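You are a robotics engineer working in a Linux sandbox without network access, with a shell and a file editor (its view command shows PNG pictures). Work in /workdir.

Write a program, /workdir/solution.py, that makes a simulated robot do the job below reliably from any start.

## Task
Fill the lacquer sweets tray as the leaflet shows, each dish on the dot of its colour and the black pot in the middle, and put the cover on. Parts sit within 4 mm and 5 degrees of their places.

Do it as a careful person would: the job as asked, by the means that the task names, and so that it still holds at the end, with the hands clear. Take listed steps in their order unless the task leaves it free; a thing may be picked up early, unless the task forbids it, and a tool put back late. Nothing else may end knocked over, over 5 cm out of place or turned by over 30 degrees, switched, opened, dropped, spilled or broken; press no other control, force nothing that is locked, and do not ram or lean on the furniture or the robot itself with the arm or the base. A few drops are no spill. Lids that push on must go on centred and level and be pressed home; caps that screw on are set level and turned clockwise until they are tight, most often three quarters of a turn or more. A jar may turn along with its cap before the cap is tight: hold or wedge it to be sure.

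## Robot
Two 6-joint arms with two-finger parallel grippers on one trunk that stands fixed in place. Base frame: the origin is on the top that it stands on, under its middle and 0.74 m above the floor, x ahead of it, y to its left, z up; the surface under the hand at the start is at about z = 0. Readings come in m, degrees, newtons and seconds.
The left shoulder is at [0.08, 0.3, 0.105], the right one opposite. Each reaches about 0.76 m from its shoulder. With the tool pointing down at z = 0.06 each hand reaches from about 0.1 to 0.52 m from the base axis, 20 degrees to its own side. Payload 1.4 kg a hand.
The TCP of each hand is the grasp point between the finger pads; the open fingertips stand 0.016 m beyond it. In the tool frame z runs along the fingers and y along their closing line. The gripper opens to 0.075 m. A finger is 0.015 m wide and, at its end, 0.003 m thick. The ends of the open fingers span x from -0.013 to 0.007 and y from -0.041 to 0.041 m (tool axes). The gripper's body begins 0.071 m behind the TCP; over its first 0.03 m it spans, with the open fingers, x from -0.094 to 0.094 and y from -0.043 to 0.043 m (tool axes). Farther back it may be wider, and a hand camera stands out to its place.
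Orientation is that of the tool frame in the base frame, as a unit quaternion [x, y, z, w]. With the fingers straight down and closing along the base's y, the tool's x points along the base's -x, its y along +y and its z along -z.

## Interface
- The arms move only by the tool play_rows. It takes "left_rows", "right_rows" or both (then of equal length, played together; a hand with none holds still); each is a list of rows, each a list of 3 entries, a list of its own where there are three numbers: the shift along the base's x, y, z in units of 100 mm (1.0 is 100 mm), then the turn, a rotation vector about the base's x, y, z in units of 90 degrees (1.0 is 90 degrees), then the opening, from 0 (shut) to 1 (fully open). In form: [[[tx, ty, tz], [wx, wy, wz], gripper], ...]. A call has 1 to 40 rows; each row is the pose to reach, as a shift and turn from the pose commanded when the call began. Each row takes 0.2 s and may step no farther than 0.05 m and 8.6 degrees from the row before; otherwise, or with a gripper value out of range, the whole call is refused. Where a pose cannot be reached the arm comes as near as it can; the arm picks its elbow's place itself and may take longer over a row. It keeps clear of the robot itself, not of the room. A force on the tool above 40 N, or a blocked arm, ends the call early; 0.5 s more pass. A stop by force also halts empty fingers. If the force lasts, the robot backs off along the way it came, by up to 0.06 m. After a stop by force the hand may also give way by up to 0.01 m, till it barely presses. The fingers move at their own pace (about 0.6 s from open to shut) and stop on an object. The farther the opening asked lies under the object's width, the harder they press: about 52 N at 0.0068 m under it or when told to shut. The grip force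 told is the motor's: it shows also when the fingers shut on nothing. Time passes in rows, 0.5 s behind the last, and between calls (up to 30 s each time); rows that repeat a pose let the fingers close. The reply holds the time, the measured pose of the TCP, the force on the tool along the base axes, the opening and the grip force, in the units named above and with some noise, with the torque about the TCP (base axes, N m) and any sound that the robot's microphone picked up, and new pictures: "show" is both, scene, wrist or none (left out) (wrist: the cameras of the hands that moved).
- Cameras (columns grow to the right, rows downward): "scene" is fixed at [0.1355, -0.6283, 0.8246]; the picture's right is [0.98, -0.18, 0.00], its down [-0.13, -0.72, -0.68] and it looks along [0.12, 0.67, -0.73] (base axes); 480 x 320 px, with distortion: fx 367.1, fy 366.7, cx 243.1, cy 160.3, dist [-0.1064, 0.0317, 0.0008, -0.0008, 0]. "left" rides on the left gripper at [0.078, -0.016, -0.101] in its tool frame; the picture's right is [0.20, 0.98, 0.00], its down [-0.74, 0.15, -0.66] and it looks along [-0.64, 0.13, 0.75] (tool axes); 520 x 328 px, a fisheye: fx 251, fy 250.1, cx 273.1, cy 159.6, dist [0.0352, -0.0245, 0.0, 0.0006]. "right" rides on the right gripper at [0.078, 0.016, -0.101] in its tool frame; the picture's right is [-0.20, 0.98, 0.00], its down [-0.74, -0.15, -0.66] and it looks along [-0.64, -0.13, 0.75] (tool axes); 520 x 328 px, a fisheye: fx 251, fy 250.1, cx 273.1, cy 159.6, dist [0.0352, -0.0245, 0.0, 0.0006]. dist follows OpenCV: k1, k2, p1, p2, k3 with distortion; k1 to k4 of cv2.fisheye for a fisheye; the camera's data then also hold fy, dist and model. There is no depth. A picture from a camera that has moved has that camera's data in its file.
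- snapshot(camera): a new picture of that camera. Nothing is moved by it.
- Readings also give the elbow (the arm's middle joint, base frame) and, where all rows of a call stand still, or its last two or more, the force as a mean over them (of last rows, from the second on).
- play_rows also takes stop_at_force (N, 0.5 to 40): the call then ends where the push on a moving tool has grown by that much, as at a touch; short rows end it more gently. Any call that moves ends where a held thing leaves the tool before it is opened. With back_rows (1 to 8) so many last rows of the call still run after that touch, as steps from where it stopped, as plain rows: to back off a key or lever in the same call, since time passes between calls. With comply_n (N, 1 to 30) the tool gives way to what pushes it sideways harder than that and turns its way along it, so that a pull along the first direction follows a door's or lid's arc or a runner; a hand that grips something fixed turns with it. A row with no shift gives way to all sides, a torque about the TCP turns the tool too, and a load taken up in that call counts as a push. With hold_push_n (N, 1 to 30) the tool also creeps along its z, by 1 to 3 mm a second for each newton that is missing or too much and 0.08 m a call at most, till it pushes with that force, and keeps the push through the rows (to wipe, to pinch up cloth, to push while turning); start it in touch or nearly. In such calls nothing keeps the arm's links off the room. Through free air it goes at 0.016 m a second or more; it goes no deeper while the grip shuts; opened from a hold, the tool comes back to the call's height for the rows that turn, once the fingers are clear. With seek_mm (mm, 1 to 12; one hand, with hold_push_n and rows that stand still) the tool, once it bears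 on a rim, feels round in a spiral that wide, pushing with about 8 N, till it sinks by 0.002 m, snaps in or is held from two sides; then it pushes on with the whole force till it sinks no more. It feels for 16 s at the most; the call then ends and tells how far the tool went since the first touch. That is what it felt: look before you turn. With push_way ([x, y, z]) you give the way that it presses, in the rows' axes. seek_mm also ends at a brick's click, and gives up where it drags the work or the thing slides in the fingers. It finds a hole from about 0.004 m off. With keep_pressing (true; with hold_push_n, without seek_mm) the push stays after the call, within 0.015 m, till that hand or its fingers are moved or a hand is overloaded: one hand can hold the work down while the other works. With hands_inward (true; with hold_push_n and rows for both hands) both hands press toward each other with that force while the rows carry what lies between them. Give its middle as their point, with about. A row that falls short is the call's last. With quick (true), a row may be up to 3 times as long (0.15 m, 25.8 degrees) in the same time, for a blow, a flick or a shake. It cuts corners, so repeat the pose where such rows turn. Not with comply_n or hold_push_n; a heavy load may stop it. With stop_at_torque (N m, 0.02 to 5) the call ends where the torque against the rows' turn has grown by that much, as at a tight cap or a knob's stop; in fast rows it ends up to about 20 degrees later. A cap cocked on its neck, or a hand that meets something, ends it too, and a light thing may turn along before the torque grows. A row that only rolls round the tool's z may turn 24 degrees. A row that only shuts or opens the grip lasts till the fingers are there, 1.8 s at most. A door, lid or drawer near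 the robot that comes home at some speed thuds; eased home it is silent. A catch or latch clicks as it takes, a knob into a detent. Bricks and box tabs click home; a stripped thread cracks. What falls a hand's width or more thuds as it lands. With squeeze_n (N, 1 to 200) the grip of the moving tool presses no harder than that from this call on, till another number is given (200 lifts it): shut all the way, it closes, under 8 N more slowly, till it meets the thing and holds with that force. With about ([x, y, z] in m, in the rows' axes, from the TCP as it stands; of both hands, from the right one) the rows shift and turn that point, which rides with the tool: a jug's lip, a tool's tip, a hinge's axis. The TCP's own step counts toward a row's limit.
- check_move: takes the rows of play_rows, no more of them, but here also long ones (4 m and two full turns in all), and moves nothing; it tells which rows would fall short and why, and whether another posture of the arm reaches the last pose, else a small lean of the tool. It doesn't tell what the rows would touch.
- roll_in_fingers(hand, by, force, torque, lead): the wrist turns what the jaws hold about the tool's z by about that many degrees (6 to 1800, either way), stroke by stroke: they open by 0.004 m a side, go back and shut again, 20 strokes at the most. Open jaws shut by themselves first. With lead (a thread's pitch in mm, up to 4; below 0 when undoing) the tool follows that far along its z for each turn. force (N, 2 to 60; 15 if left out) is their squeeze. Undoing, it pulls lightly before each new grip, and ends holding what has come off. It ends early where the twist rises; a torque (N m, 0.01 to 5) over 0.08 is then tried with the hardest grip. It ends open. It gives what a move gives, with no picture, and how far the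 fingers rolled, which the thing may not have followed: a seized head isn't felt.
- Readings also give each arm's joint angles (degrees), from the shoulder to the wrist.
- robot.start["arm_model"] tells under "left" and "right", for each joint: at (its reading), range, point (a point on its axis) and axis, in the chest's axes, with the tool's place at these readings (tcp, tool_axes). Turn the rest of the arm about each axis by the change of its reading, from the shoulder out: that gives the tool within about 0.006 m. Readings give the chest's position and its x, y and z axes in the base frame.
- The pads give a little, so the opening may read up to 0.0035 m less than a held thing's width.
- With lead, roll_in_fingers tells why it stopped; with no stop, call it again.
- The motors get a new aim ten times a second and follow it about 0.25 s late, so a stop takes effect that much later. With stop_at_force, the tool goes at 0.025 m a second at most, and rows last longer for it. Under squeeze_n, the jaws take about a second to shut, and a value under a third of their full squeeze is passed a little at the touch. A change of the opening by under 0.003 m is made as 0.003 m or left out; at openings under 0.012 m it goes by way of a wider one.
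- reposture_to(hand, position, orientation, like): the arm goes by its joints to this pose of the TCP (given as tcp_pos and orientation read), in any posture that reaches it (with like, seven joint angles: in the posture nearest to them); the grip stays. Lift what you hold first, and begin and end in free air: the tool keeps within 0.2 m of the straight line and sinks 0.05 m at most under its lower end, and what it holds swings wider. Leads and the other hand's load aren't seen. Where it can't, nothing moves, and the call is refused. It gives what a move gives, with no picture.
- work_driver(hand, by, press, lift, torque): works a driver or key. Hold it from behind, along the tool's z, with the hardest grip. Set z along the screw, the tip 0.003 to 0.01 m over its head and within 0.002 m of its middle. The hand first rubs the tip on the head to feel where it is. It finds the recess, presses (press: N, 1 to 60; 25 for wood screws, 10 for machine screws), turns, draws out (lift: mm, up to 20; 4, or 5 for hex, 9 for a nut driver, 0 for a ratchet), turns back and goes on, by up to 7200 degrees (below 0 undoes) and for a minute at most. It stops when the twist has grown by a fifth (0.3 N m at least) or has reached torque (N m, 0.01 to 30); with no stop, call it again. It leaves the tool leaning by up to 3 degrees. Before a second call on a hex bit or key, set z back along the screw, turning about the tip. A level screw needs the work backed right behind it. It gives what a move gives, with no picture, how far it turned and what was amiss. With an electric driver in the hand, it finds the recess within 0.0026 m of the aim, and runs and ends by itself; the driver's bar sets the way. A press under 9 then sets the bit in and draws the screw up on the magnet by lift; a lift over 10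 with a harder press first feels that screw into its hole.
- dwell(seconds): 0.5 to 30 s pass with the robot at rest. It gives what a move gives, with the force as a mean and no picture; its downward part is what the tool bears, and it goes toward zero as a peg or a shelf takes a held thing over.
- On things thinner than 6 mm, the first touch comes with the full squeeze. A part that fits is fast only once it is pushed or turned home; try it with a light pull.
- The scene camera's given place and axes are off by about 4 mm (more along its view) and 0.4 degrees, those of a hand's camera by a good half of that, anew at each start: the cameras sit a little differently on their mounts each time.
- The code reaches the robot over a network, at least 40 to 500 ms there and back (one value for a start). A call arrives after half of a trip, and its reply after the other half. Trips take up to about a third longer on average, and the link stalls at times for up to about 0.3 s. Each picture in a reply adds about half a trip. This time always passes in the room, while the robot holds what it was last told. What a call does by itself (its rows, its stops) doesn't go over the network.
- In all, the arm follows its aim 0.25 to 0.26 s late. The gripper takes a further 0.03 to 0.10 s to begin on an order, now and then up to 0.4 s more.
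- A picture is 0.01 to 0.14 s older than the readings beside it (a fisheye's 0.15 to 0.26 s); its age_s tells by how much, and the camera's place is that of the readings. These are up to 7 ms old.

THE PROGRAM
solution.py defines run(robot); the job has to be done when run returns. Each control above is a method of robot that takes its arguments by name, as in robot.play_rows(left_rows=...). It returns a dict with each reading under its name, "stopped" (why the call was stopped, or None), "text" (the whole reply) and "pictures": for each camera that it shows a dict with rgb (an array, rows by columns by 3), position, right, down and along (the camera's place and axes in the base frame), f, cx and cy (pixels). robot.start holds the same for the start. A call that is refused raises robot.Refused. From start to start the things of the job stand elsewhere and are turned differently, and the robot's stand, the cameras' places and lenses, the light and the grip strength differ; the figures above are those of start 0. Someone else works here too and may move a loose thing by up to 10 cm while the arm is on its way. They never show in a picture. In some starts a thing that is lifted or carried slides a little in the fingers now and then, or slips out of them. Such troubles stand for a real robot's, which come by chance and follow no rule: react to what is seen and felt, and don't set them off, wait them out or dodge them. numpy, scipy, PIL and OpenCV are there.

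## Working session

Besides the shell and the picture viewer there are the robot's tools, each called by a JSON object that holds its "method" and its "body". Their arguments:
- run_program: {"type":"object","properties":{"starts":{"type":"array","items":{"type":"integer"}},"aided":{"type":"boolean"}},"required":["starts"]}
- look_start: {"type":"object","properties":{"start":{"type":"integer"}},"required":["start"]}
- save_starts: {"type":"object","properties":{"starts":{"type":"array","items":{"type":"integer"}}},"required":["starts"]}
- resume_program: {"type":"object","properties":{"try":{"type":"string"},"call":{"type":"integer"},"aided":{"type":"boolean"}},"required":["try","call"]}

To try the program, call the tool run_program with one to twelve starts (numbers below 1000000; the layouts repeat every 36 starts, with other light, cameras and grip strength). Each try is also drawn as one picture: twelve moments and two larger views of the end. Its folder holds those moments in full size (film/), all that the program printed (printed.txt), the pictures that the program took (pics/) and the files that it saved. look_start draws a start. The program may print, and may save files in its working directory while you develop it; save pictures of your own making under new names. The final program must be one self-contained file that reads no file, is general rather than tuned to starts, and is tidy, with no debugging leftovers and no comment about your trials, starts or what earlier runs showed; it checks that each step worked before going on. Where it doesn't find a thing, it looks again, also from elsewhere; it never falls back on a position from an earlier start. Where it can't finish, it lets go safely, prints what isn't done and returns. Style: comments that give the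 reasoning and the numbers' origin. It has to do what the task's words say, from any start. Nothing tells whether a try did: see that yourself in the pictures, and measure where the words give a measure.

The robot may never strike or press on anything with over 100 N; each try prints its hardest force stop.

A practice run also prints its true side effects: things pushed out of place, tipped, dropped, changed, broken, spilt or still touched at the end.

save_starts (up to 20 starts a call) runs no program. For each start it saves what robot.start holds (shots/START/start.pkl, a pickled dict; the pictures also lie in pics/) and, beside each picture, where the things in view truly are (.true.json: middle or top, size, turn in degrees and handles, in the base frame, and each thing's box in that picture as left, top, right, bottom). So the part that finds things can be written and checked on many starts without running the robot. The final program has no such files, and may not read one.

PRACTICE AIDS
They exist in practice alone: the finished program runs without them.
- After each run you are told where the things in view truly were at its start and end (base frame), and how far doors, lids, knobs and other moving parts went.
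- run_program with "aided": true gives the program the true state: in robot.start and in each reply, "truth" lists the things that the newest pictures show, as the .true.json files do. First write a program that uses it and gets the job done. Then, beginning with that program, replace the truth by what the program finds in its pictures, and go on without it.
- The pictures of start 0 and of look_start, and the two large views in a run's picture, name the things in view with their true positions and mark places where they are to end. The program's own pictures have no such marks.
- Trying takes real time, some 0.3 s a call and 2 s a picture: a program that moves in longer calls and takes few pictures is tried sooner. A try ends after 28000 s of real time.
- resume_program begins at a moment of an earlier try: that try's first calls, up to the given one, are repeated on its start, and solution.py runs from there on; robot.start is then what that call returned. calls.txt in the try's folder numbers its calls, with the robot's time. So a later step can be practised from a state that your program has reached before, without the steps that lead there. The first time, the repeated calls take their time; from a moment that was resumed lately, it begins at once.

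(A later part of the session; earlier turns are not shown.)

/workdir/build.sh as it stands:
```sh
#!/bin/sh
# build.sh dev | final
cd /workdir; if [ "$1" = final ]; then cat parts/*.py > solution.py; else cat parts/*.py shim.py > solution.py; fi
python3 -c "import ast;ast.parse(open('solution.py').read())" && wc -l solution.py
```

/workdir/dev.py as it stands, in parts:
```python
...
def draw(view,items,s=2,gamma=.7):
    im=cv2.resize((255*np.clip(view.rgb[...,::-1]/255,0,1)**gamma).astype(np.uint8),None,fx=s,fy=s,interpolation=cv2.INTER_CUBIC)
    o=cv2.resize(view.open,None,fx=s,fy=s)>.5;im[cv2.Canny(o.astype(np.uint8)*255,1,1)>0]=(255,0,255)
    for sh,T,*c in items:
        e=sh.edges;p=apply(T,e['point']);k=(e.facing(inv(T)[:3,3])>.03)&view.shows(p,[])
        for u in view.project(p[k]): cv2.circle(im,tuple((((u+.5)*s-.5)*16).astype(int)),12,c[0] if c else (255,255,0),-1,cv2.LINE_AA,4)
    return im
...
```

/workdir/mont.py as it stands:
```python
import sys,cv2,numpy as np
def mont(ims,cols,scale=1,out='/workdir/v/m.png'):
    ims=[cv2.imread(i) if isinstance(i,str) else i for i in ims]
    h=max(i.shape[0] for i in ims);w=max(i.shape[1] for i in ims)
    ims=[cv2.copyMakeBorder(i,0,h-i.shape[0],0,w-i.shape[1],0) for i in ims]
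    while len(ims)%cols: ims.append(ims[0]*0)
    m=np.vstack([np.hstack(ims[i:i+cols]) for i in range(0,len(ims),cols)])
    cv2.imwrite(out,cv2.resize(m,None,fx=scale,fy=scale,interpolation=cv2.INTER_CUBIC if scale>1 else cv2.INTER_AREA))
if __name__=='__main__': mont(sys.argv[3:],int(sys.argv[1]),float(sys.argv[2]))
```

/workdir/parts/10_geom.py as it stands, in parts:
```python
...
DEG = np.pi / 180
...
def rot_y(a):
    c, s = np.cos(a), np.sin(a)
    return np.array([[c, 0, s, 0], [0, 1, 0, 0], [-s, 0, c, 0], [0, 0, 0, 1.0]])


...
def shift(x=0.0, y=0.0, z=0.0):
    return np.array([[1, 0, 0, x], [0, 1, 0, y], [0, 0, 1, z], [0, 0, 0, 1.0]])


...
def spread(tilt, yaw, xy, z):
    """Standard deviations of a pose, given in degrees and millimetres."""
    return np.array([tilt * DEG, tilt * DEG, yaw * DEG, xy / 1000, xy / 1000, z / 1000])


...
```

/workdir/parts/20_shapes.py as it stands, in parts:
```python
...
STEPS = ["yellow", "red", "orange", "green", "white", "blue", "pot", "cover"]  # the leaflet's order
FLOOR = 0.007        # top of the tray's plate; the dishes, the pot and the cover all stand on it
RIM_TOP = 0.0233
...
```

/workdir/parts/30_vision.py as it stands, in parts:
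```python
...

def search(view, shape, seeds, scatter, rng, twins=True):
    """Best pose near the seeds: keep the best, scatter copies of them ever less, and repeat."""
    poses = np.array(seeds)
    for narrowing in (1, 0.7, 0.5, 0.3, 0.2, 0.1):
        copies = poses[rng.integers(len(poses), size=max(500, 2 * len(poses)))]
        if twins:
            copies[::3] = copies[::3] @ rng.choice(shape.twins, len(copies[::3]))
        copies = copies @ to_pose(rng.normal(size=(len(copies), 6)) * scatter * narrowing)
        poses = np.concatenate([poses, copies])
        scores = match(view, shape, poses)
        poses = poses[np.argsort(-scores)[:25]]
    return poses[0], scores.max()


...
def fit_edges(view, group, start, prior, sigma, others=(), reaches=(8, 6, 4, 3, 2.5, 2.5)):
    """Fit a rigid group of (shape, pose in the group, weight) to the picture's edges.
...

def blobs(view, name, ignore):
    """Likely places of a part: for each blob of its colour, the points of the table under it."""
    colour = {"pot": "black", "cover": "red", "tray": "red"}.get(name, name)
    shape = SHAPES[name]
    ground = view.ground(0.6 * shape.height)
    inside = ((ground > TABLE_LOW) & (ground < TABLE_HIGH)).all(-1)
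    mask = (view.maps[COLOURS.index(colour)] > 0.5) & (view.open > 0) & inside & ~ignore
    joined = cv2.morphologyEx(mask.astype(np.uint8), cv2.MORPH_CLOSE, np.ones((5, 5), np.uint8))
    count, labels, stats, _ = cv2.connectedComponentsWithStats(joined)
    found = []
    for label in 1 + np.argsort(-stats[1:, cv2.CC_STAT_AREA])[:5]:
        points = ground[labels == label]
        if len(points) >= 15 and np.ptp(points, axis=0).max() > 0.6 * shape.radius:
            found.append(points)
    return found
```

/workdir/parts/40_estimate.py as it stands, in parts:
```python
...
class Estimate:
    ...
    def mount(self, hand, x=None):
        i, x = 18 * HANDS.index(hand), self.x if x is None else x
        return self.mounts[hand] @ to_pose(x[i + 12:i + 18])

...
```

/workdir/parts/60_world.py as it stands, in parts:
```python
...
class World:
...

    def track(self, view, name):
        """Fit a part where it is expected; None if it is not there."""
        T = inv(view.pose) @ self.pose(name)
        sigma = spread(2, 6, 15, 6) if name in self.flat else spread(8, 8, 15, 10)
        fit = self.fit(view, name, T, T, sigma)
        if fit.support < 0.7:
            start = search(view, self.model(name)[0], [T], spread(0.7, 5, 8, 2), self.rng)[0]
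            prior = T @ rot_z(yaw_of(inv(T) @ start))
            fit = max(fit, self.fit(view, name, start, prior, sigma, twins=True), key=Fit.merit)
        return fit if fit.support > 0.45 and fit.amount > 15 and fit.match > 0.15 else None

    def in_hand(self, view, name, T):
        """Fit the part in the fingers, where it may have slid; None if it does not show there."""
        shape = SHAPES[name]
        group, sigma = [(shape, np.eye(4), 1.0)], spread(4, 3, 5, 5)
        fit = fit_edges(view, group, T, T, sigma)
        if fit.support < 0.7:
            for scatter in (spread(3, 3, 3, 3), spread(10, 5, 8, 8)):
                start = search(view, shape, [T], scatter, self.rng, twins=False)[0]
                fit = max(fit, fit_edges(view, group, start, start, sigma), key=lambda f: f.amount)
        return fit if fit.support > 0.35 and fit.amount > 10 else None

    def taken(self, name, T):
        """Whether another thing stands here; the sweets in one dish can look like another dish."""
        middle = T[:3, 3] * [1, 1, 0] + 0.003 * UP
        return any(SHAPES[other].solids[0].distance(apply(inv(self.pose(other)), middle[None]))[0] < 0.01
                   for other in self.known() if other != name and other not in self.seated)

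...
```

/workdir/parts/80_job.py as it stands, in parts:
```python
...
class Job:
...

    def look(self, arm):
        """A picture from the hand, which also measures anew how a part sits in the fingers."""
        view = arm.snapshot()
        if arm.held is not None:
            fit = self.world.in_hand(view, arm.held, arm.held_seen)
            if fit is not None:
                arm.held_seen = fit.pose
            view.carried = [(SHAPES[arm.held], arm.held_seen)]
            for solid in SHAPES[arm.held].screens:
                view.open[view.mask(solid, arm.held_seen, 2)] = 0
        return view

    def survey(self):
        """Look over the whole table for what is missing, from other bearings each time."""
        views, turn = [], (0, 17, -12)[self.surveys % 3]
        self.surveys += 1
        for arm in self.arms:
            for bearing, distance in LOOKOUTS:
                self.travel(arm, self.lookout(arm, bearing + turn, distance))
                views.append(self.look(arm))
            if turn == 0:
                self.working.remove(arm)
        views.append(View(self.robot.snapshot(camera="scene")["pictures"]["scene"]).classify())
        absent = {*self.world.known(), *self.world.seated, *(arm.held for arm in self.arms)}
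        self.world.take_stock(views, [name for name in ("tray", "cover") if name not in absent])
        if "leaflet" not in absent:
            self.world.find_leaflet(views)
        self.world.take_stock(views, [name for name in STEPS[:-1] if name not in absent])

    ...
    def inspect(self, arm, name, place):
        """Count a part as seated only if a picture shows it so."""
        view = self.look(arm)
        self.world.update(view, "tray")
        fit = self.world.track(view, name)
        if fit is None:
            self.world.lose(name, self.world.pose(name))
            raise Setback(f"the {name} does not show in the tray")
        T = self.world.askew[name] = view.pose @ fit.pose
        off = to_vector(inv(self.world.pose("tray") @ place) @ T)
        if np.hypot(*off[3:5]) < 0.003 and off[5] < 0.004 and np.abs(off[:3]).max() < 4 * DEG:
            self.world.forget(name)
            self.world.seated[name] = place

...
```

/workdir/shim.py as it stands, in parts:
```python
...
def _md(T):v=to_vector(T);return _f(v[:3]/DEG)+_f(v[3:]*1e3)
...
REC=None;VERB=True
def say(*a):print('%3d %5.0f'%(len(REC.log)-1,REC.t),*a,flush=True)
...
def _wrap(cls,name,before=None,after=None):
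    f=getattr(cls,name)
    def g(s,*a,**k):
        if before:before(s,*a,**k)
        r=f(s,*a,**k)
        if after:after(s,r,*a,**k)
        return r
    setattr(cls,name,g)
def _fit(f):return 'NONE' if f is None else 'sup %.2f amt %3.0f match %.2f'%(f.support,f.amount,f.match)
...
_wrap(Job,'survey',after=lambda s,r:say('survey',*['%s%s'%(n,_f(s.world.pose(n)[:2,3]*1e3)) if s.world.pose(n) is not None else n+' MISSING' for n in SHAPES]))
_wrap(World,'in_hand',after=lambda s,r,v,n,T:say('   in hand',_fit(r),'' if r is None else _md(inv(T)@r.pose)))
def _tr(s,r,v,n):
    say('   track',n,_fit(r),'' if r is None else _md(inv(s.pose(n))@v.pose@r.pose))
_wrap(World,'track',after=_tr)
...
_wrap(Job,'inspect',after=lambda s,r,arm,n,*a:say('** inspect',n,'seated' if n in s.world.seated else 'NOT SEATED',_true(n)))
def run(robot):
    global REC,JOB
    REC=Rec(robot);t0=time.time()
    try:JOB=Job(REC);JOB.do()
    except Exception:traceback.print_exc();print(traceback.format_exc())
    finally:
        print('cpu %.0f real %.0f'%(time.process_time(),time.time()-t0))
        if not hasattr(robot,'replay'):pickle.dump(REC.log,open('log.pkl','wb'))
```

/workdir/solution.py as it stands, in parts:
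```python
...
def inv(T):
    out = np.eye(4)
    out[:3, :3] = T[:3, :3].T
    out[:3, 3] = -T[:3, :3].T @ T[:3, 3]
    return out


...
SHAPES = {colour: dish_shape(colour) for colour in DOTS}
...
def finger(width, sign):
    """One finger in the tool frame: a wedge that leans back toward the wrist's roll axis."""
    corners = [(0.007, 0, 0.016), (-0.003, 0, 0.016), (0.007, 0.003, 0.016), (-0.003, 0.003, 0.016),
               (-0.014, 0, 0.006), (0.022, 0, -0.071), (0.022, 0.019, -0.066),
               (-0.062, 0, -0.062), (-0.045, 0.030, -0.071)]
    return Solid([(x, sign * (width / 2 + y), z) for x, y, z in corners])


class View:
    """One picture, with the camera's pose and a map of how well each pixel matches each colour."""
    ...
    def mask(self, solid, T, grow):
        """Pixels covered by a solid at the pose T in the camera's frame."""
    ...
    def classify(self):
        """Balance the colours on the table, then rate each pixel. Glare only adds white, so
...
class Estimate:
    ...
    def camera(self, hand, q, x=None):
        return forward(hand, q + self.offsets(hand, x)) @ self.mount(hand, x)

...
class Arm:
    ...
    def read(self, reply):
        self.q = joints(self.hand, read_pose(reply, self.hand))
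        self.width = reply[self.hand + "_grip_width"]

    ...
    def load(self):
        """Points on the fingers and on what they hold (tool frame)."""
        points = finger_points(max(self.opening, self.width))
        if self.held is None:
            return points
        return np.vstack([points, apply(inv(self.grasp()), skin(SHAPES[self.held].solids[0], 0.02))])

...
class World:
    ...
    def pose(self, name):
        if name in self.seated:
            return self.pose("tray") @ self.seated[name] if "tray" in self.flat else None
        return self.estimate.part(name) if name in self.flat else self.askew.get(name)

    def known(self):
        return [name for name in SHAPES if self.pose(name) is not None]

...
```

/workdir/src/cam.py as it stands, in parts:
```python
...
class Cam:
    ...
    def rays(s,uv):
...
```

{"method": "run_program", "body": {"starts": [0], "aided": true}}

```text
start 0: the program ran to its end; ended at 1106 s after 634 calls; force stops 0; side effects: none; picture: runs/011_start0/film.png
truly, at the start (base frame, m): lacquer sweets tray middle [0.349, 0.096, 0.012], turned -87.0 degrees; red sweets dish middle [0.184, 0.213, 0.018], turned -88.0 degrees; yellow sweets dish middle [0.142, 0.032, 0.018], turned 138.0 degrees; green sweets dish middle [0.294, 0.319, 0.018], turned -100.0 degrees; orange sweets dish middle [0.44, 0.314, 0.018], turned -154.0 degrees; blue sweets dish middle [0.068, -0.151, 0.018], turned 24.0 degrees; white sweets dish middle [0.183, 0.416, 0.018], turned -77.0 degrees; melon seed pot middle [0.55, 0.141, 0.028], turned -99.0 degrees; lacquer cover middle [0.4, -0.198, 0.045], turned -112.0 degrees; leaflet middle [0.706, 0.05, 0.133], turned -93.0 degrees
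truly, at the end (base frame, m): lacquer sweets tray middle [0.349, 0.096, 0.012], turned -87.0 degrees; red sweets dish middle [0.406, 0.099, 0.026], turned -86.0 degrees; yellow sweets dish middle [0.374, 0.15, 0.026], turned -27.0 degrees; green sweets dish middle [0.294, 0.319, 0.018], turned -100.0 degrees; orange sweets dish middle [0.44, 0.314, 0.018], turned -154.0 degrees; blue sweets dish middle [0.068, -0.151, 0.018], turned 24.0 degrees; white sweets dish middle [0.183, 0.416, 0.018], turned -77.0 degrees; melon seed pot middle [0.55, 0.141, 0.028], turned -99.0 degrees; lacquer cover middle [0.4, -0.198, 0.045], turned -112.0 degrees
eaflet[610.0  60.0]
red: the red is nowhere to be seen
270   494 survey red MISSING yellow[381.1 146.9] green[299.3 316.6] orange[447.1 314.0] blue[ 73.9 -157.2] white[187.0 415.9] pot[562.6 138.0] cover[405.7 -202.8] tray[355.4  94.7] leaflet[610.0  60.0]
red: the red is nowhere to be seen
311   562 survey red MISSING yellow[381.1 146.9] green[299.3 316.6] orange[447.1 314.0] blue[ 73.9 -157.2] white[187.0 415.9] pot[562.6 138.0] cover[405.7 -202.8] tray[355.4  94.7] leaflet[610.0  60.0]
red: the red is nowhere to be seen
351   630 survey red MISSING yellow[381.1 146.9] green[299.3 316.6] orange[447.1 314.0] blue[ 73.9 -157.2] white[187.0 415.9] pot[562.6 138.0] cover[405.7 -202.8] tray[355.4  94.7] leaflet[610.0  60.0]
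red: the red is nowhere to be seen
391   697 survey red MISSING yellow[381.1 146.9] green[299.3 316.6] orange[447.1 314.0] blue[ 73.9 -157.2] white[187.0 415.9] pot[562.6 138.0] cover[405.7 -202.8] tray[355.4  94.7] leaflet[610.0  60.0]
red: the red is nowhere to be seen
432   765 survey red MISSING yellow[381.1 146.9] green[299.3 316.6] orange[447.1 314.0] blue[ 73.9 -157.2] white[187.0 415.9] pot[562.6 138.0] cover[405.7 -202.8] tray[355.4  94.7] leaflet[610.0  60.0]
red: the red is nowhere to be seen
472   832 survey red MISSING yellow[381.1 146.9] green[299.3 316.6] orange[447.1 314.0] blue[ 73.9 -157.2] white[187.0 415.9] pot[562.6 138.0] cover[405.7 -202.8] tray[355.4  94.7] leaflet[610.0  60.0]
red: the red is nowhere to be seen
512   899 survey red MISSING yellow[381.1 146.9] green[299.3 316.6] orange[447.1 314.0] blue[ 73.9 -157.2] white[187.0 415.9] pot[562.6 138.0] cover[405.7 -202.8] tray[355.4  94.7] leaflet[610.0  60.0]
red: the red is nowhere to be seen
553   968 survey red MISSING yellow[381.1 146.9] green[299.3 316.6] orange[447.1 314.0] blue[ 73.9 -157.2] white[187.0 415.9] pot[562.6 138.0] cover[405.7 -202.8] tray[355.4  94.7] leaflet[610.0  60.0]
red: the red is nowhere to be seen
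593  1035 survey red MISSING yellow[381.1 146.9] green[299.3 316.6] orange[447.1 314.0] blue[ 73.9 -157.2] white[187.0 415.9] pot[562.6 138.0] cover[405.7 -202.8] tray[355.4  94.7] leaflet[610.0  60.0]
red: the red is nowhere to be seen
633  1102 survey red MISSING yellow[381.1 146.9] green[299.3 316.6] orange[447.1 314.0] blue[ 73.9 -157.2] white[187.0 415.9] pot[562.6 138.0] cover[405.7 -202.8] tray[355.4  94.7] leaflet[610.0  60.0]
red: the red is nowhere to be seen
Not in place: red, orange, green, white, blue, pot, cover
cpu 86 real 1324
```

```bash
cd /workdir && head -c 9000 runs/011_start0/printed.txt
```

```text
 32    51 survey red[189.0 210.4] yellow[148.6  29.4] green[298.6 317.1] orange[445.3 316.1] blue[ 73.7 -153.8] white[185.8 415.6] pot[565.4 140.0] cover[405.9 -202.2] tray[356.9  94.3] leaflet[610.0  60.0]
 32    51 == pick yellow left tilt 0 lean 0 at [148.6  29.4   0.0] q [-68.3  13.7 109.6  56.7  -0.0 -26.4]
 34    87    track yellow sup 0.69 amt 103 match 0.94 [  0.6   0.5   0.4][ -4.5   2.1   4.2]
 34    87    track blue sup 0.80 amt 130 match 0.86 [ -1.7   0.8   0.8][ -1.1  -7.4  -0.1]
 34    87    track red sup 0.58 amt  95 match 0.87 [  0.4  -0.7  -0.1][ -5.2   4.2  -5.8]
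 34    87    track tray sup 0.78 amt 122 match 0.75 [ -1.4   0.3  -0.2][ -0.1  -1.9  -1.2]
 36    90    track yellow sup 0.62 amt  83 match 0.92 [ -0.0  -0.1  -0.8][ 33.2 -37.0   1.4]
 36    90    RELAID yellow [ -0.0  -0.1  -0.8][ 33.2 -37.0   1.4]
 36    90    track blue sup 0.71 amt 117 match 0.86 [ -1.7   0.3  -0.0][ -0.9  -6.1   0.1]
yellow: the yellow has moved
 36    90 == pick yellow right tilt 0 lean 0 at [147.3  79.7   0.0] q [ 81.9  33.0  82.0  65.0  -0.0 -55.1]
 39   104    track yellow sup 0.84 amt 125 match 0.82 [  0.0  -0.0  -0.4][ -2.0  -3.8   8.3]
 39   104    track green NONE 
 41   107    track yellow sup 0.86 amt 133 match 0.77 [  0.6  -0.3   0.0][  0.0  -0.7   5.7]
 41   107    track green NONE 
 43   111    play right {'stop_at_force': 15} stopped: None width 74.9 F [ -0.4   0.2   0.7] [  0.0  -0.2   0.2][ -0.3   0.1  -1.3]
 44   112    settled [ -0.0  -0.1   0.2][  0.2   0.2  -0.2] F [ -0.7   0.9   1.7]
 45   115    play right {'squeeze_n': 30} stopped: None width 55.4 F [  0.9   4.0   3.1] 
 47   117    in hand sup 0.71 amt  67 match 0.00 [ -0.4  -0.9  -0.2][  1.9   1.1   1.1]
 47   117 == set down yellow
 49   120    in hand sup 0.65 amt  62 match 0.00 [ -0.9  -0.8  -0.5][  0.6  -0.6  -0.8]
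 49   120    track red sup 0.69 amt 112 match 0.79 [ -0.5  -0.3  -0.4][ -1.8  -0.2   4.5]
 51   125    play right {'stop_at_force': 15} stopped: None width 55.4 F [ -0.9   2.9  10.4] [  0.3  -0.1   0.1][  0.2   0.2  -4.1]
 54   129    track yellow sup 0.89 amt 135 match 0.80 [  0.1  -0.4   0.9][ -1.0   0.1   2.8]
 54   129 == pick yellow left tilt 0 lean 0 at [140.4  75.2   0.0] q [-79.9  -5.8 130.5  55.2   0.0  99.3]
 57   146    track yellow sup 0.84 amt 130 match 0.93 [  0.7  -0.0   0.1][ -4.4   0.0   2.5]
 57   146    track blue sup 0.63 amt  97 match 0.75 [ -1.6  -0.0   0.5][ -4.4  -6.8   0.4]
 59   150    track yellow sup 0.83 amt 136 match 0.88 [  1.0   0.2   0.3][ -1.4   1.1   1.8]
 59   150    track blue sup 0.62 amt  80 match 0.68 [ -1.4  -0.0   0.5][ -4.6  -5.9  -2.5]
 61   154    play left {'stop_at_force': 15} stopped: None width 74.9 F [ -0.1   0.5   2.2] [ -0.1  -0.2  -0.3][ -0.4   0.6  -1.1]
 64   158    settled [  0.0   0.1  -0.1][  0.6  -0.8   0.4] F [ -0.6  -0.1  -1.2]
 65   161    play left {'squeeze_n': 30} stopped: None width 55.7 F [  0.0   0.5  -0.6] 
 67   163    in hand sup 0.61 amt  73 match 0.00 [ -0.5  -0.7  -0.4][  2.4  -1.7  -0.0]
 67   163 == insert yellow
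 69   169    in hand sup 0.72 amt  87 match 0.00 [ -0.5  -0.3   0.0][  0.2  -0.3   0.2]
 69   169    track tray sup 0.73 amt 128 match 0.60 [ -1.1   0.1  -0.2][ -0.5  -2.0   1.9]
 69   169    track orange sup 0.78 amt 112 match 0.72 [  0.5  -0.1  -0.0][ -5.6  -1.2  -7.1]
 69   169    held vs seat [ -0.1  -1.6  -0.0][  4.6   2.1  71.0] TRUE [  3.1   1.8  71.0] yaw 0 tilt 1
 70   171    settled [  0.1  -0.3   0.3][  0.5   0.4   0.6] F [  3.2  -1.3   0.8]
 71   171    in hand sup 0.74 amt  90 match 0.00 [  0.2   0.2   0.1][ -0.2  -0.0   0.2]
 71   171    track tray sup 0.88 amt 128 match 0.64 [  0.1   0.5   0.0][  1.0  -0.9   1.3]
 71   171    track orange sup 0.74 amt 107 match 0.72 [  0.2   0.1  -0.1][ -5.6  -1.0  -4.5]
 71   171    held vs seat [  0.2  -0.0  -0.1][ -0.5   1.6  44.6] TRUE [ -1.3   1.7  44.0] yaw 0 tilt 1
 73   175    settled [ -0.2  -0.1   0.1][  0.2   0.2  -0.4] F [ -0.8  -0.2   0.6]
 74   175    in hand sup 0.73 amt  88 match 0.00 [  0.4   0.3   0.0][ -0.3   0.1   0.1]
 74   175    track tray sup 0.86 amt 131 match 0.67 [  0.0   0.3   0.3][  0.0  -0.4   0.5]
 74   175    track orange sup 0.76 amt 110 match 0.71 [  0.2   0.2   0.1][ -5.6  -1.4  -4.0]
 74   175    held vs seat [  0.6   0.1  -0.2][ -0.1   0.6  21.8] TRUE [ -0.4  -0.1  22.0] yaw 0 tilt 1
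 78   180    settled [  0.2   0.1  -0.0][  0.1  -0.1   0.1] F [ -2.6   1.8  -2.9]
 79   182    play left {'stop_at_force': 15} stopped: None width 55.7 F [  5.8  -2.6   7.6] [ -0.0  -0.2   0.1][  0.2  -1.0  -2.0]
 80   182    in hand sup 0.69 amt  83 match 0.00 [  0.1  -0.6  -0.2][  0.4   0.3  -0.2]
 80   182    track tray sup 0.89 amt 137 match 0.69 [  0.3   0.3   0.3][  0.2  -0.4   0.4]
 80   182    track orange sup 0.73 amt 107 match 0.71 [  0.1   0.2   0.1][ -5.0  -1.5  -4.1]
 80   182    held vs seat [  0.1  -0.8  -0.4][  0.9  -0.0   0.1] TRUE [ -0.9  -1.4   1.0] yaw 0 tilt 0
 83   187    track tray sup 0.69 amt 166 match 0.63 [ -0.2   0.4  -0.2][  0.3  -0.5   1.2]
 83   187    track yellow sup 0.62 amt 100 match 0.50 [  0.4   0.7   0.5][ -1.0  -0.3   1.4]
 83   187 ** inspect yellow seated TRUE [ -0.9  -1.4   1.0] yaw 0 tilt 0
 83   187 == pick red left tilt 0 lean 0 at [189.4 210.7   0.0] q [-44.7 -16.5 138.9  57.5   0.0  43.2]
 85   191    track red sup 0.83 amt 129 match 0.87 [  0.4   0.0  -0.0][  1.1   0.2  -0.3]
 87   194    track red sup 0.77 amt 125 match 0.92 [  0.6  -0.1  -0.0][  1.8   0.1   0.4]
 89   199    play left {'stop_at_force': 15} stopped: None width 74.6 F [  0.4  -0.2   0.8] [  0.0   0.2  -0.3][  0.4  -0.9  -0.4]
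 89   199    settled [  0.0   0.2  -0.3][  0.4  -0.9  -0.4] F [  0.4  -0.2   0.8]
 90   202    play left {'squeeze_n': 30} stopped: None width 55.7 F [  0.0  -0.9   0.5] 
 92   204    in hand sup 0.71 amt  86 match 0.00 [ -0.0  -0.5  -0.4][  0.8  -1.6  -1.0]
 92   204 == insert red
 94   207    in hand sup 0.62 amt  75 match 0.00 [ -0.1   0.2   0.0][ -0.1  -0.1   0.0]
 94   207    track tray sup 0.56 amt  93 match 0.52 [  0.2   0.6   0.2][ -3.3   0.2   2.8]
 94   207    track pot sup 0.82 amt  53 match 0.78 [  0.8  -1.3  -1.1][  5.1   1.2  -3.3]
 94   207    held vs seat [  0.9  -1.3   0.2][  7.4   0.1  71.4] TRUE [  6.0  -0.4  71.0] yaw 1 tilt 1
 96   211    settled [  0.2  -0.2  -0.2][ -0.2  -0.3   0.7] F [  1.1  -2.1   0.9]
 97   211    in hand sup 0.57 amt  70 match 0.00 [  0.6   0.5   0.2][ -0.4   0.1   0.3]
 97   211    track tray sup 0.74 amt 106 match 0.52 [  0.9   0.2   0.2][ -0.8  -0.4   1.8]
 97   211    track pot sup 0.80 amt  53 match 0.74 [  0.7  -0.8   0.1][  1.1   0.4  -0.4]
 97   211    held vs seat [  0.4   0.2   0.5][  0.2   0.8  44.1] TRUE [ -1.0  -0.1  43.0] yaw 1 tilt 1
 99   215    settled [ -0.0  -0.0  -0.2][  0.2   0.4  -0.1] F [ -0.4  -0.7   1.2]
100   215    in hand sup 0.45 amt  62 match 0.00 [ -1.8  -5.0  -2.1][  8.7   5.0 -14.3]
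100   215    track tray sup 0.74 amt 117 match 0.56 [  1.0  -0.0   0.2][ -0.0  -0.5   1.2]
100   215    track pot sup 0.66 amt  46 match 0.75 [  0.9  -0.7  -4.0][  1.1   0.7  -0.6]
100   215    held vs seat [ -1.8  -5.2  -1.8][  8.2   6.6   6.4] TRUE [ -1.9   1.0  21.0] yaw 1 tilt 1
104   221    settled [ -0.4  -0.1   0.0][ -1.3   1.1   0.9] F [  4.7  -4.6   2.0]
105   223    play left {'stop_at_force': 15} stopped: None width 55.7 F [  1.2  -0.1   1.0] [ -0.7  -0.2  -0.1][ -1.8   2.1  -0.5]
106   223    in hand sup 0.44 amt  54 match 0.00 [ -0.2  -7.6  -3.0][  6.3   0.5  -1.7]
106   223    track tray sup 0.66 amt 111 match 0.53 [  0.7  -0.5   0.5][ -1.1  -2.4   1.4]
106   223    track pot sup 0.70 amt  49 match 0.76 [  0.4  -1.3  -1.0][  2.1   1.0  -0.8]
106   223    held vs seat [  0.4  -7.8  -3.3][  9.8   6.2  -3.4] TRUE [ -4.1  -1.9   9.0] yaw 3 tilt 5
109   228    track tray sup 0.50 amt 129 match 0.54 [  0.6  -0.6  -0.2][ -1.1   0.1   0.6]
109   228    track red NONE 
red: the red does not show in the tray
149   292 survey red MISSING yellow[381.1 146.9] green[299.3 316.6] orange[447.1 314.0] blue[ 73.9 -157.2] white[187.0 415.9] pot[562.6 138.0] cover[405.7 -202.8] tray[355.4  94.7] leaflet[610.0  60.0]
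red: the red is nowhere to be seen
190   360 survey red MISSING yellow[381.1 146.9] green[299.3 316.6] orange[447.1 314.0] blue[ 73.9 -157.2] white[187.0 415.9] pot[562.6 138.0] cover[405.7 -202.8] tray[355.4  94.7] leaflet[610.0  60.0]
red: the red is nowhere to be seen
230   427 survey red MISSING yellow[381.1 146.9] green[299.3 316.6] orange[447.1 314.0] blue[ 73.9 -157.2] white[187.0 415.9] pot[562.6 138.0] cover[405.7 -202.8] tray[355.4  94.7] leaflet[610.0  60.0]
red: the red is nowhere to be seen
270   494 survey red MISSING yellow[381.1 146.9] green[299.3 316.6] orange[447.1 314.0] blue[ 73.9 -157.2] white[187.0 415.9] pot[562.6 138.0] cover[405.7 -202.8] tray[355.4  94.7] leaflet[610.0  60.0]
red: the red is nowhere to be seen
311   562 survey red MISSING yellow[381.1 146.9] green[299.3 316.6] orange[447.1 314.0] blue[ 73.9 -157.2] white[187.0 415.9] pot[562.6 138.0] cover[405.7 -202.8] tra
```

```bash
cd /workdir && cat > cases.py <<'E'
# cases.py <run dir>...: replay a run with its own solution.py; store per snapshot the program's belief after using the picture
import sys,pickle,numpy as np,io,contextlib
class Done(BaseException):pass
class Replay:
    replay=True
    class Refused(Exception):pass
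    def __init__(s,log,hook):s.log=log;s.i=0;s.start=log[0][2];s.hook=hook
    def __getattr__(s,n):
        def call(**k):
            s.hook(s.i);s.i+=1
            if s.i>=len(s.log) or s.log[s.i][0]!=n:raise Done
            return s.log[s.i][2]
        return call
for d in sys.argv[1:]:
    d,_,lim=d.partition(':');log=pickle.load(open(d+'/log.pkl','rb'))[:int(lim or 9999)];G={};exec(open(d+'/solution.py').read(),G);out={}
    def hook(i):
        if log[i][0]=='snapshot' and log[i][1]['camera']!='scene':
            J=G['JOB'];h=log[i][1]['camera'];arm=J.arms[h=='right'];cam=J.estimate.camera(h,arm.q);w=J.world
            out[i]=dict(hand=h,pic=log[i][2]['pictures'][h],truth=dict(G['REC'].truth),width=arm.width,mount=J.estimate.mounts[h],cam=cam,held=arm.held,held_seen=arm.held_seen,
                poses={n:w.pose(n) for n in w.known()},seated=dict(w.seated),flat=set(w.flat))
    try:
        with contextlib.redirect_stdout(io.StringIO()):G['run'](Replay(log,hook))
    except Done:pass
    pickle.dump(out,open(d+'/cases.pkl','wb'));print(d,len(out),max(out),len(log))
E
cat >> dev.py <<'E'
def cases(d): return pickle.load(open(glob.glob('/workdir/runs/%03d_start*/cases.pkl'%d)[0] if isinstance(d,int) else '/workdir/runs/%s/cases.pkl'%d,'rb'))
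def cview(c):
    v=View(c['pic']);v.pose=c['cam'];v.hand=c['hand']
    for sign in (-1,1): v.open[v.mask(finger(c['width'],sign),inv(c['mount']),4)]=0
    v.open[v.rays[...,1]>.36]=0
    return v.classify()
def cshow(c,names=('tray',),s=1.5,marks=True):
    v=cview(c);it=[(SHAPES[n],inv(v.pose)@c['poses'][n],(0,255,0)) for n in names if n in c['poses']]+([(SHAPES[c['held']],c['held_seen'])] if c['held'] else [])
    return draw(v,it if marks else [],s)
E
python3 cases.py runs/011_start0:112 && python3 -c "
exec(open('dev.py').read());C=cases(11);mont([cshow(C[i],marks=False) for i in (74,83,92,97,100,109)],2)"
```

```text
Traceback (most recent call last):
  File "/workdir/cases.py", line 15, in <module>
    d,_,lim=d.partition(':');log=pickle.load(open(d+'/log.pkl','rb'))[:int(lim or 9999)];G={};exec(open(d+'/solution.py').read(),G);out={}
                                             ~~~~^^^^^^^^^^^^^^^^^^^
FileNotFoundError: [Errno 2] No such file or directory: 'runs/011_start0/log.pkl'
```

```bash
cd /workdir && ls -la runs/011_start0 | head -20; ls runs/011_start0/pics | wc -l; tail -5 runs/011_start0/printed.txt; head -5 runs/011_start0/calls.txt; cat runs/011_start0/pics/034_left.json; ls -la runs/008_start31/log.pkl; df -h /workdir | tail -1
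```

```text
total 1540
drwxr-xr-x  4 agent agent    4096 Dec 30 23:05 .
drwxr-xr-x 23 agent agent    4096 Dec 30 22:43 ..
-rw-r--r--  1 agent agent   13570 Jan  1  1970 calls.txt
drwxr-xr-x  2 agent agent    4096 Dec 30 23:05 film
-rw-r--r--  1 agent agent 1436403 Jan  1  1970 film.png
drwxr-xr-x  2 agent agent   20480 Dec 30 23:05 pics
-rw-r--r--  1 agent agent   11042 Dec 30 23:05 printed.txt
-rw-r--r--  1 agent agent   77254 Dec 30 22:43 solution.py
602
red: the red is nowhere to be seen
633  1102 survey red MISSING yellow[381.1 146.9] green[299.3 316.6] orange[447.1 314.0] blue[ 73.9 -157.2] white[187.0 415.9] pot[562.6 138.0] cover[405.7 -202.8] tray[355.4  94.7] leaflet[610.0  60.0]
red: the red is nowhere to be seen
Not in place: red, orange, green, white, blue, pot, cover
cpu 86 real 1324
1 0.9 s reposture_to
2 1.9 s reposture_to
3 5.8 s play_rows
4 7.2 s play_rows
5 7.5 s snapshot
-rw-r--r-- 1 agent agent 24658164 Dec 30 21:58 runs/008_start31/log.pkl
/dev/vda        252G  2.2G   79G   3% /cat: runs/011_start0/pics/034_left.json: No such file or directory
```

```bash
cd /workdir && ls runs/011_start0/pics | sed -n '1,14p;60,80p' | tr '\n' ' '; cat runs/011_start0/pics/$(ls runs/011_start0/pics | grep json | sed -n 25p); echo; grep snapshot runs/011_start0/calls.txt | sed -n '1,3p;16,20p'; python3 - <<'E'
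import pickle,cv2,numpy as np,glob
log=pickle.load(open('runs/008_start31/log.pkl','rb'));p=log[1]['pictures']['left'];print({k:v for k,v in p.items() if k!='rgb'})
print([ (f,np.abs(cv2.imread(f)[...,::-1].astype(int)-p['rgb']).max()) for f in sorted(glob.glob('runs/008_start31/pics/00[0-5]_left.png'))])
E
```

```text
000_left.json 000_left.png 000_right.json 000_right.png 000_scene.json 000_scene.png 006_left.json 006_left.png 009_left.json 009_left.png 011_left.json 011_left.png 014_left.json 014_left.png 089_left.png 093_left.json 093_left.png 100_left.json 100_left.png 103_left.json 103_left.png 106_left.json 106_left.png 108_left.json 108_left.png 114_left.json 114_left.png 116_left.json 116_left.png 119_left.json 119_left.png 123_left.json 123_left.png 129_left.json 129_left.png {"position": [0.2145, 0.0615, 0.1933], "right": [-0.2242, -0.9745, 0.0074], "down": [-0.7677, 0.1813, 0.6145], "along": [-0.6002, 0.132, -0.7888], "f": 251.0, "cx": 273.1, "cy": 159.6, "fy": 250.1, "dist": [0.0352, -0.0245, 0.0, 0.0006], "model": "fisheye", "age_s": 0.165}
5 7.5 s snapshot
7 11.2 s snapshot
9 14.6 s snapshot
34 87.2 s snapshot
36 90.0 s snapshot
39 104.0 s snapshot
41 106.9 s snapshot
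47 117.4 s snapshot
{'position': array([0.0727, 0.2187, 0.2518]), 'right': array([ 0.8488,  0.5286, -0.0039]), 'down': array([ 0.4002, -0.6378,  0.658 ]), 'along': array([ 0.3454, -0.5601, -0.753 ]), 'f': 251.0, 'cx': 273.1, 'cy': 159.6, 'fy': 250.1, 'dist': array([ 0.0352, -0.0245,  0.    ,  0.0006]), 'model': 'fisheye', 'age_s': 0.194}
[('runs/008_start31/pics/000_left.png', np.int64(232)), ('runs/008_start31/pics/003_left.png', np.int64(0)), ('runs/008_start31/pics/005_left.png', np.int64(221))]
```

```bash
cd /workdir && python3 - <<'E'
s=open('shim.py').read()
s=s.replace("if not hasattr(robot,'replay'):pickle.dump(REC.log,open('log.pkl','wb'))","""if not isinstance(robot.start.get('replay'),bool):
            for n,k,r in REC.log:
                r.pop('text',0)
                for p in (r.get('pictures') or {}).values():p.pop('rgb',0)
            pickle.dump(REC.log,open('log.pkl','wb'))""")
s=s.replace("def run(robot):\n    global","""class Abort(BaseException):pass
def _lim(s):
    if s.surveys>=3:raise Abort('too many surveys')
_wrap(Job,'survey',before=_lim)
def run(robot):
    global""").replace("except Exception:traceback.print_exc();print(traceback.format_exc())","except (Exception,Abort):print(traceback.format_exc())")
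open('shim.py','w').write(s)
s=open('cases.py').read()
s=s.replace("import sys,pickle,numpy as np,io,contextlib","""import sys,pickle,numpy as np,io,contextlib,glob,cv2
def load(d):
    log=pickle.load(open(d+'/log.pkl','rb'));fs={c:sorted(glob.glob(d+'/pics/*_%s.png'%c),key=lambda f:int(f.split('/')[-1].split('_')[0])) for c in ('left','right','scene')}
    for n,k,r in log:
        for c,p in (r.get('pictures') or {}).items():p['rgb']=cv2.imread(fs[c].pop(0))[...,::-1].copy()
    log[0][2]['replay']=True;return log""").replace("pickle.load(open(d+'/log.pkl','rb'))[:int","load(d)[:int").replace("    replay=True\n","")
s=s.replace("for d in sys.argv[1:]:","for d in sys.argv[1:] if __name__=='__main__' else []:")
open('cases.py','w').write(s)
import glob
from mont import mont
calls=[int(l.split()[0]) for l in open('runs/011_start0/calls.txt') if 'snapshot' in l];fs=sorted([f for f in glob.glob('runs/011_start0/pics/*.png') if '/000_' not in f],key=lambda f:int(f.split('/')[-1].split('_')[0]))
print(len(calls),len(fs));m=dict(zip(calls,fs));mont([m[i] for i in (74,83,92,97,100,109)],2,1.5)
E
```

```text
298 298
```

View /workdir/v/m.png

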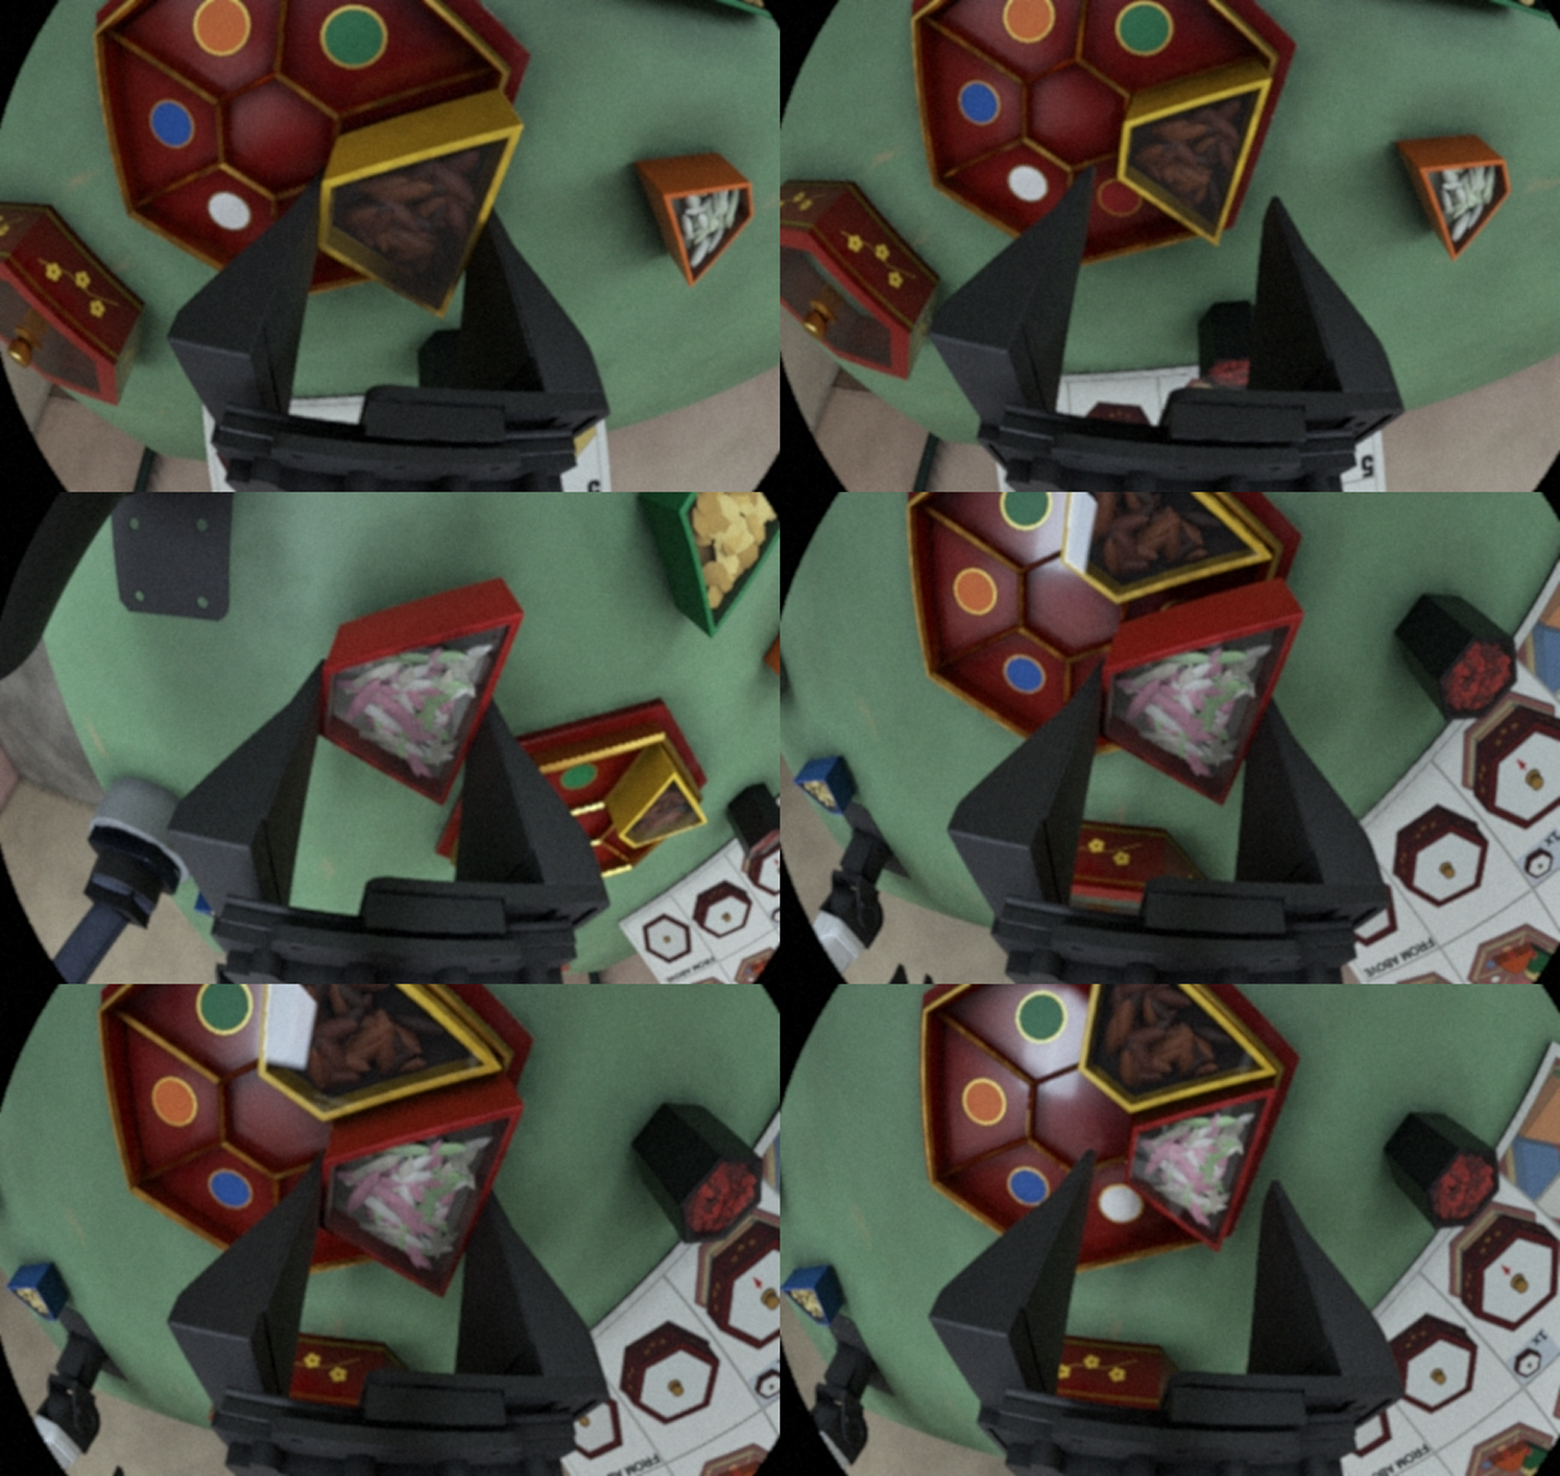

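```bash
cd /workdir && python3 - <<'E'
p='parts/60_world.py';s=open(p).read()
a=s.index('    def in_hand(self');b=s.index('    def taken(self')
s=s[:a]+s[b:]
s=s.replace('''for other in self.known() if other != name and other not in self.seated)''','''for other in self.known() if other not in (name, "leaflet", *self.seated))''')
s=s.replace('''    def track(self, view, name):
        """Fit a part where it is expected; None if it is not there."""
        T = inv(view.pose) @ self.pose(name)
''','''    def track(self, view, name, expected=None):
        """Fit a part where it is expected; None if it is not there."""
        T = inv(view.pose) @ (self.pose(name) if expected is None else expected)
''')
open(p,'w').write(s)
p='parts/30_vision.py';s=open(p).read()
s=s.replace("def search(view, shape, seeds, scatter, rng, twins=True):","def search(view, shape, seeds, scatter, rng):")
s=s.replace('''        if twins:
            copies[::3] = copies[::3] @ rng.choice(shape.twins, len(copies[::3]))
''','''        copies[::3] = copies[::3] @ rng.choice(shape.twins, len(copies[::3]))
''')
s=s.replace('''def blobs(view''','''def fit_in_hand(view, name, tool, seen, fresh):
    """Fit a held part that was last seen at this pose; `tool` is the tool's pose (both in the
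    camera's frame). The jaws let it slide only along their faces. Against a background of its own
    colour few of its edges show, so a slide is believed only if it explains clearly more of them."""
    place = inv(tool) @ seen
    group = [(SHAPES[name], place, 1.0)]
    twist = 4 if name == "cover" else 1.2 if fresh else 0.4  # the knob is round
    sliding = np.r_[np.array([twist, 10, twist]) * DEG, 0.008, 0.0025 if fresh else 0.0004, 0.008]
    best = fit_edges(view, group, tool, tool, sliding if fresh else spread(0.3, 0.3, 0.3, 0.3))
    if best.support < 0.8:
        starts = [shift(x, 0, z) @ rot_y(a * DEG) for x, z, a in
                  [(0, 0, 0), (0, 0.006, 0), (0, 0.012, 0), (0.007, 0.003, 0), (-0.007, 0.003, 0),
                   (0, 0.003, 10), (0, 0.003, -10), (0, 0.003, 22), (0, 0.003, -22)]]
        slid = max((fit_edges(view, group, tool @ start, tool @ start, sliding) for start in starts),
                   key=lambda fit: fit.support)
        if slid.support > 1.15 * best.support + 0.02:
            best = slid
    best.pose = best.pose @ place
    return best


def blobs(view''')
open(p,'w').write(s)
p='parts/80_job.py';s=open(p).read()
s=s.replace('''    def look(self, arm):''','''    def look(self, arm, fresh=False):''')
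s=s.replace('''            fit = self.world.in_hand(view, arm.held, arm.held_seen)
            if fit is not None:
''','''            fit = fit_in_hand(view, arm.held, inv(self.estimate.mount(arm.hand)), arm.held_seen, fresh)
            if fit.support > 0.3:
''')
s=s.replace('''        self.look(arm)
        self.failed.pop()''','''        self.look(arm, fresh=True)
        self.failed.pop()''')
s=s.replace('''        fit = self.world.track(view, name)
        if fit is None:
            self.world.lose''','''        fits = [self.world.track(view, name, T) for T in (self.world.pose("tray") @ place, self.world.pose(name))]
        fit = max(filter(None, fits), key=lambda fit: fit.support, default=None)
        if fit is None:
            self.world.lose''')
open(p,'w').write(s)
p='parts/20_shapes.py';s=open(p).read()
s=s.replace("FLOOR = 0.007 ","FLOOR = 0.0075")
open(p,'w').write(s)
s=open('shim.py').read()
s=s.replace("_wrap(World,'in_hand',after=lambda s,r,v,n,T:say('   in hand',_fit(r),'' if r is None else _md(inv(T)@r.pose)))","""_fih=fit_in_hand
def fit_in_hand(v,n,tool,T,fresh):
    r=_fih(v,n,tool,T,fresh);say('   in hand',_fit(r)[:16],_md(inv(tool)@r.pose@inv(T)@tool));return r""")
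s=s.replace("""def _tr(s,r,v,n):
    say('   track',n,_fit(r),'' if r is None else _md(inv(s.pose(n))@v.pose@r.pose))""","""def _tr(s,r,v,n,e=None):
    say('   glance' if GL else '   track',n,_fit(r),'' if r is None else _md(inv(s.pose(n) if e is None else e)@v.pose@r.pose))
GL=[]
_wrap(World,'glance',before=lambda *a:GL.append(1),after=lambda *a:GL.clear())""")
open('shim.py','w').write(s)
E
./build.sh dev; python3 t11.py runs/008_start25 | grep -e pot -e leaf
cat > show.sh <<'E'
#!/bin/sh
# brief view of a run's print
grep -v -e glance -e settled -e 'in hand' -e '  track' -e 'held vs' -e 'stopped: None' "$@" | cut -c1-190
E
chmod +x show.sh
```

```text
1610 solution.py
  pot     None
  leaflet [ 1.00  1.71 -1.49]
```

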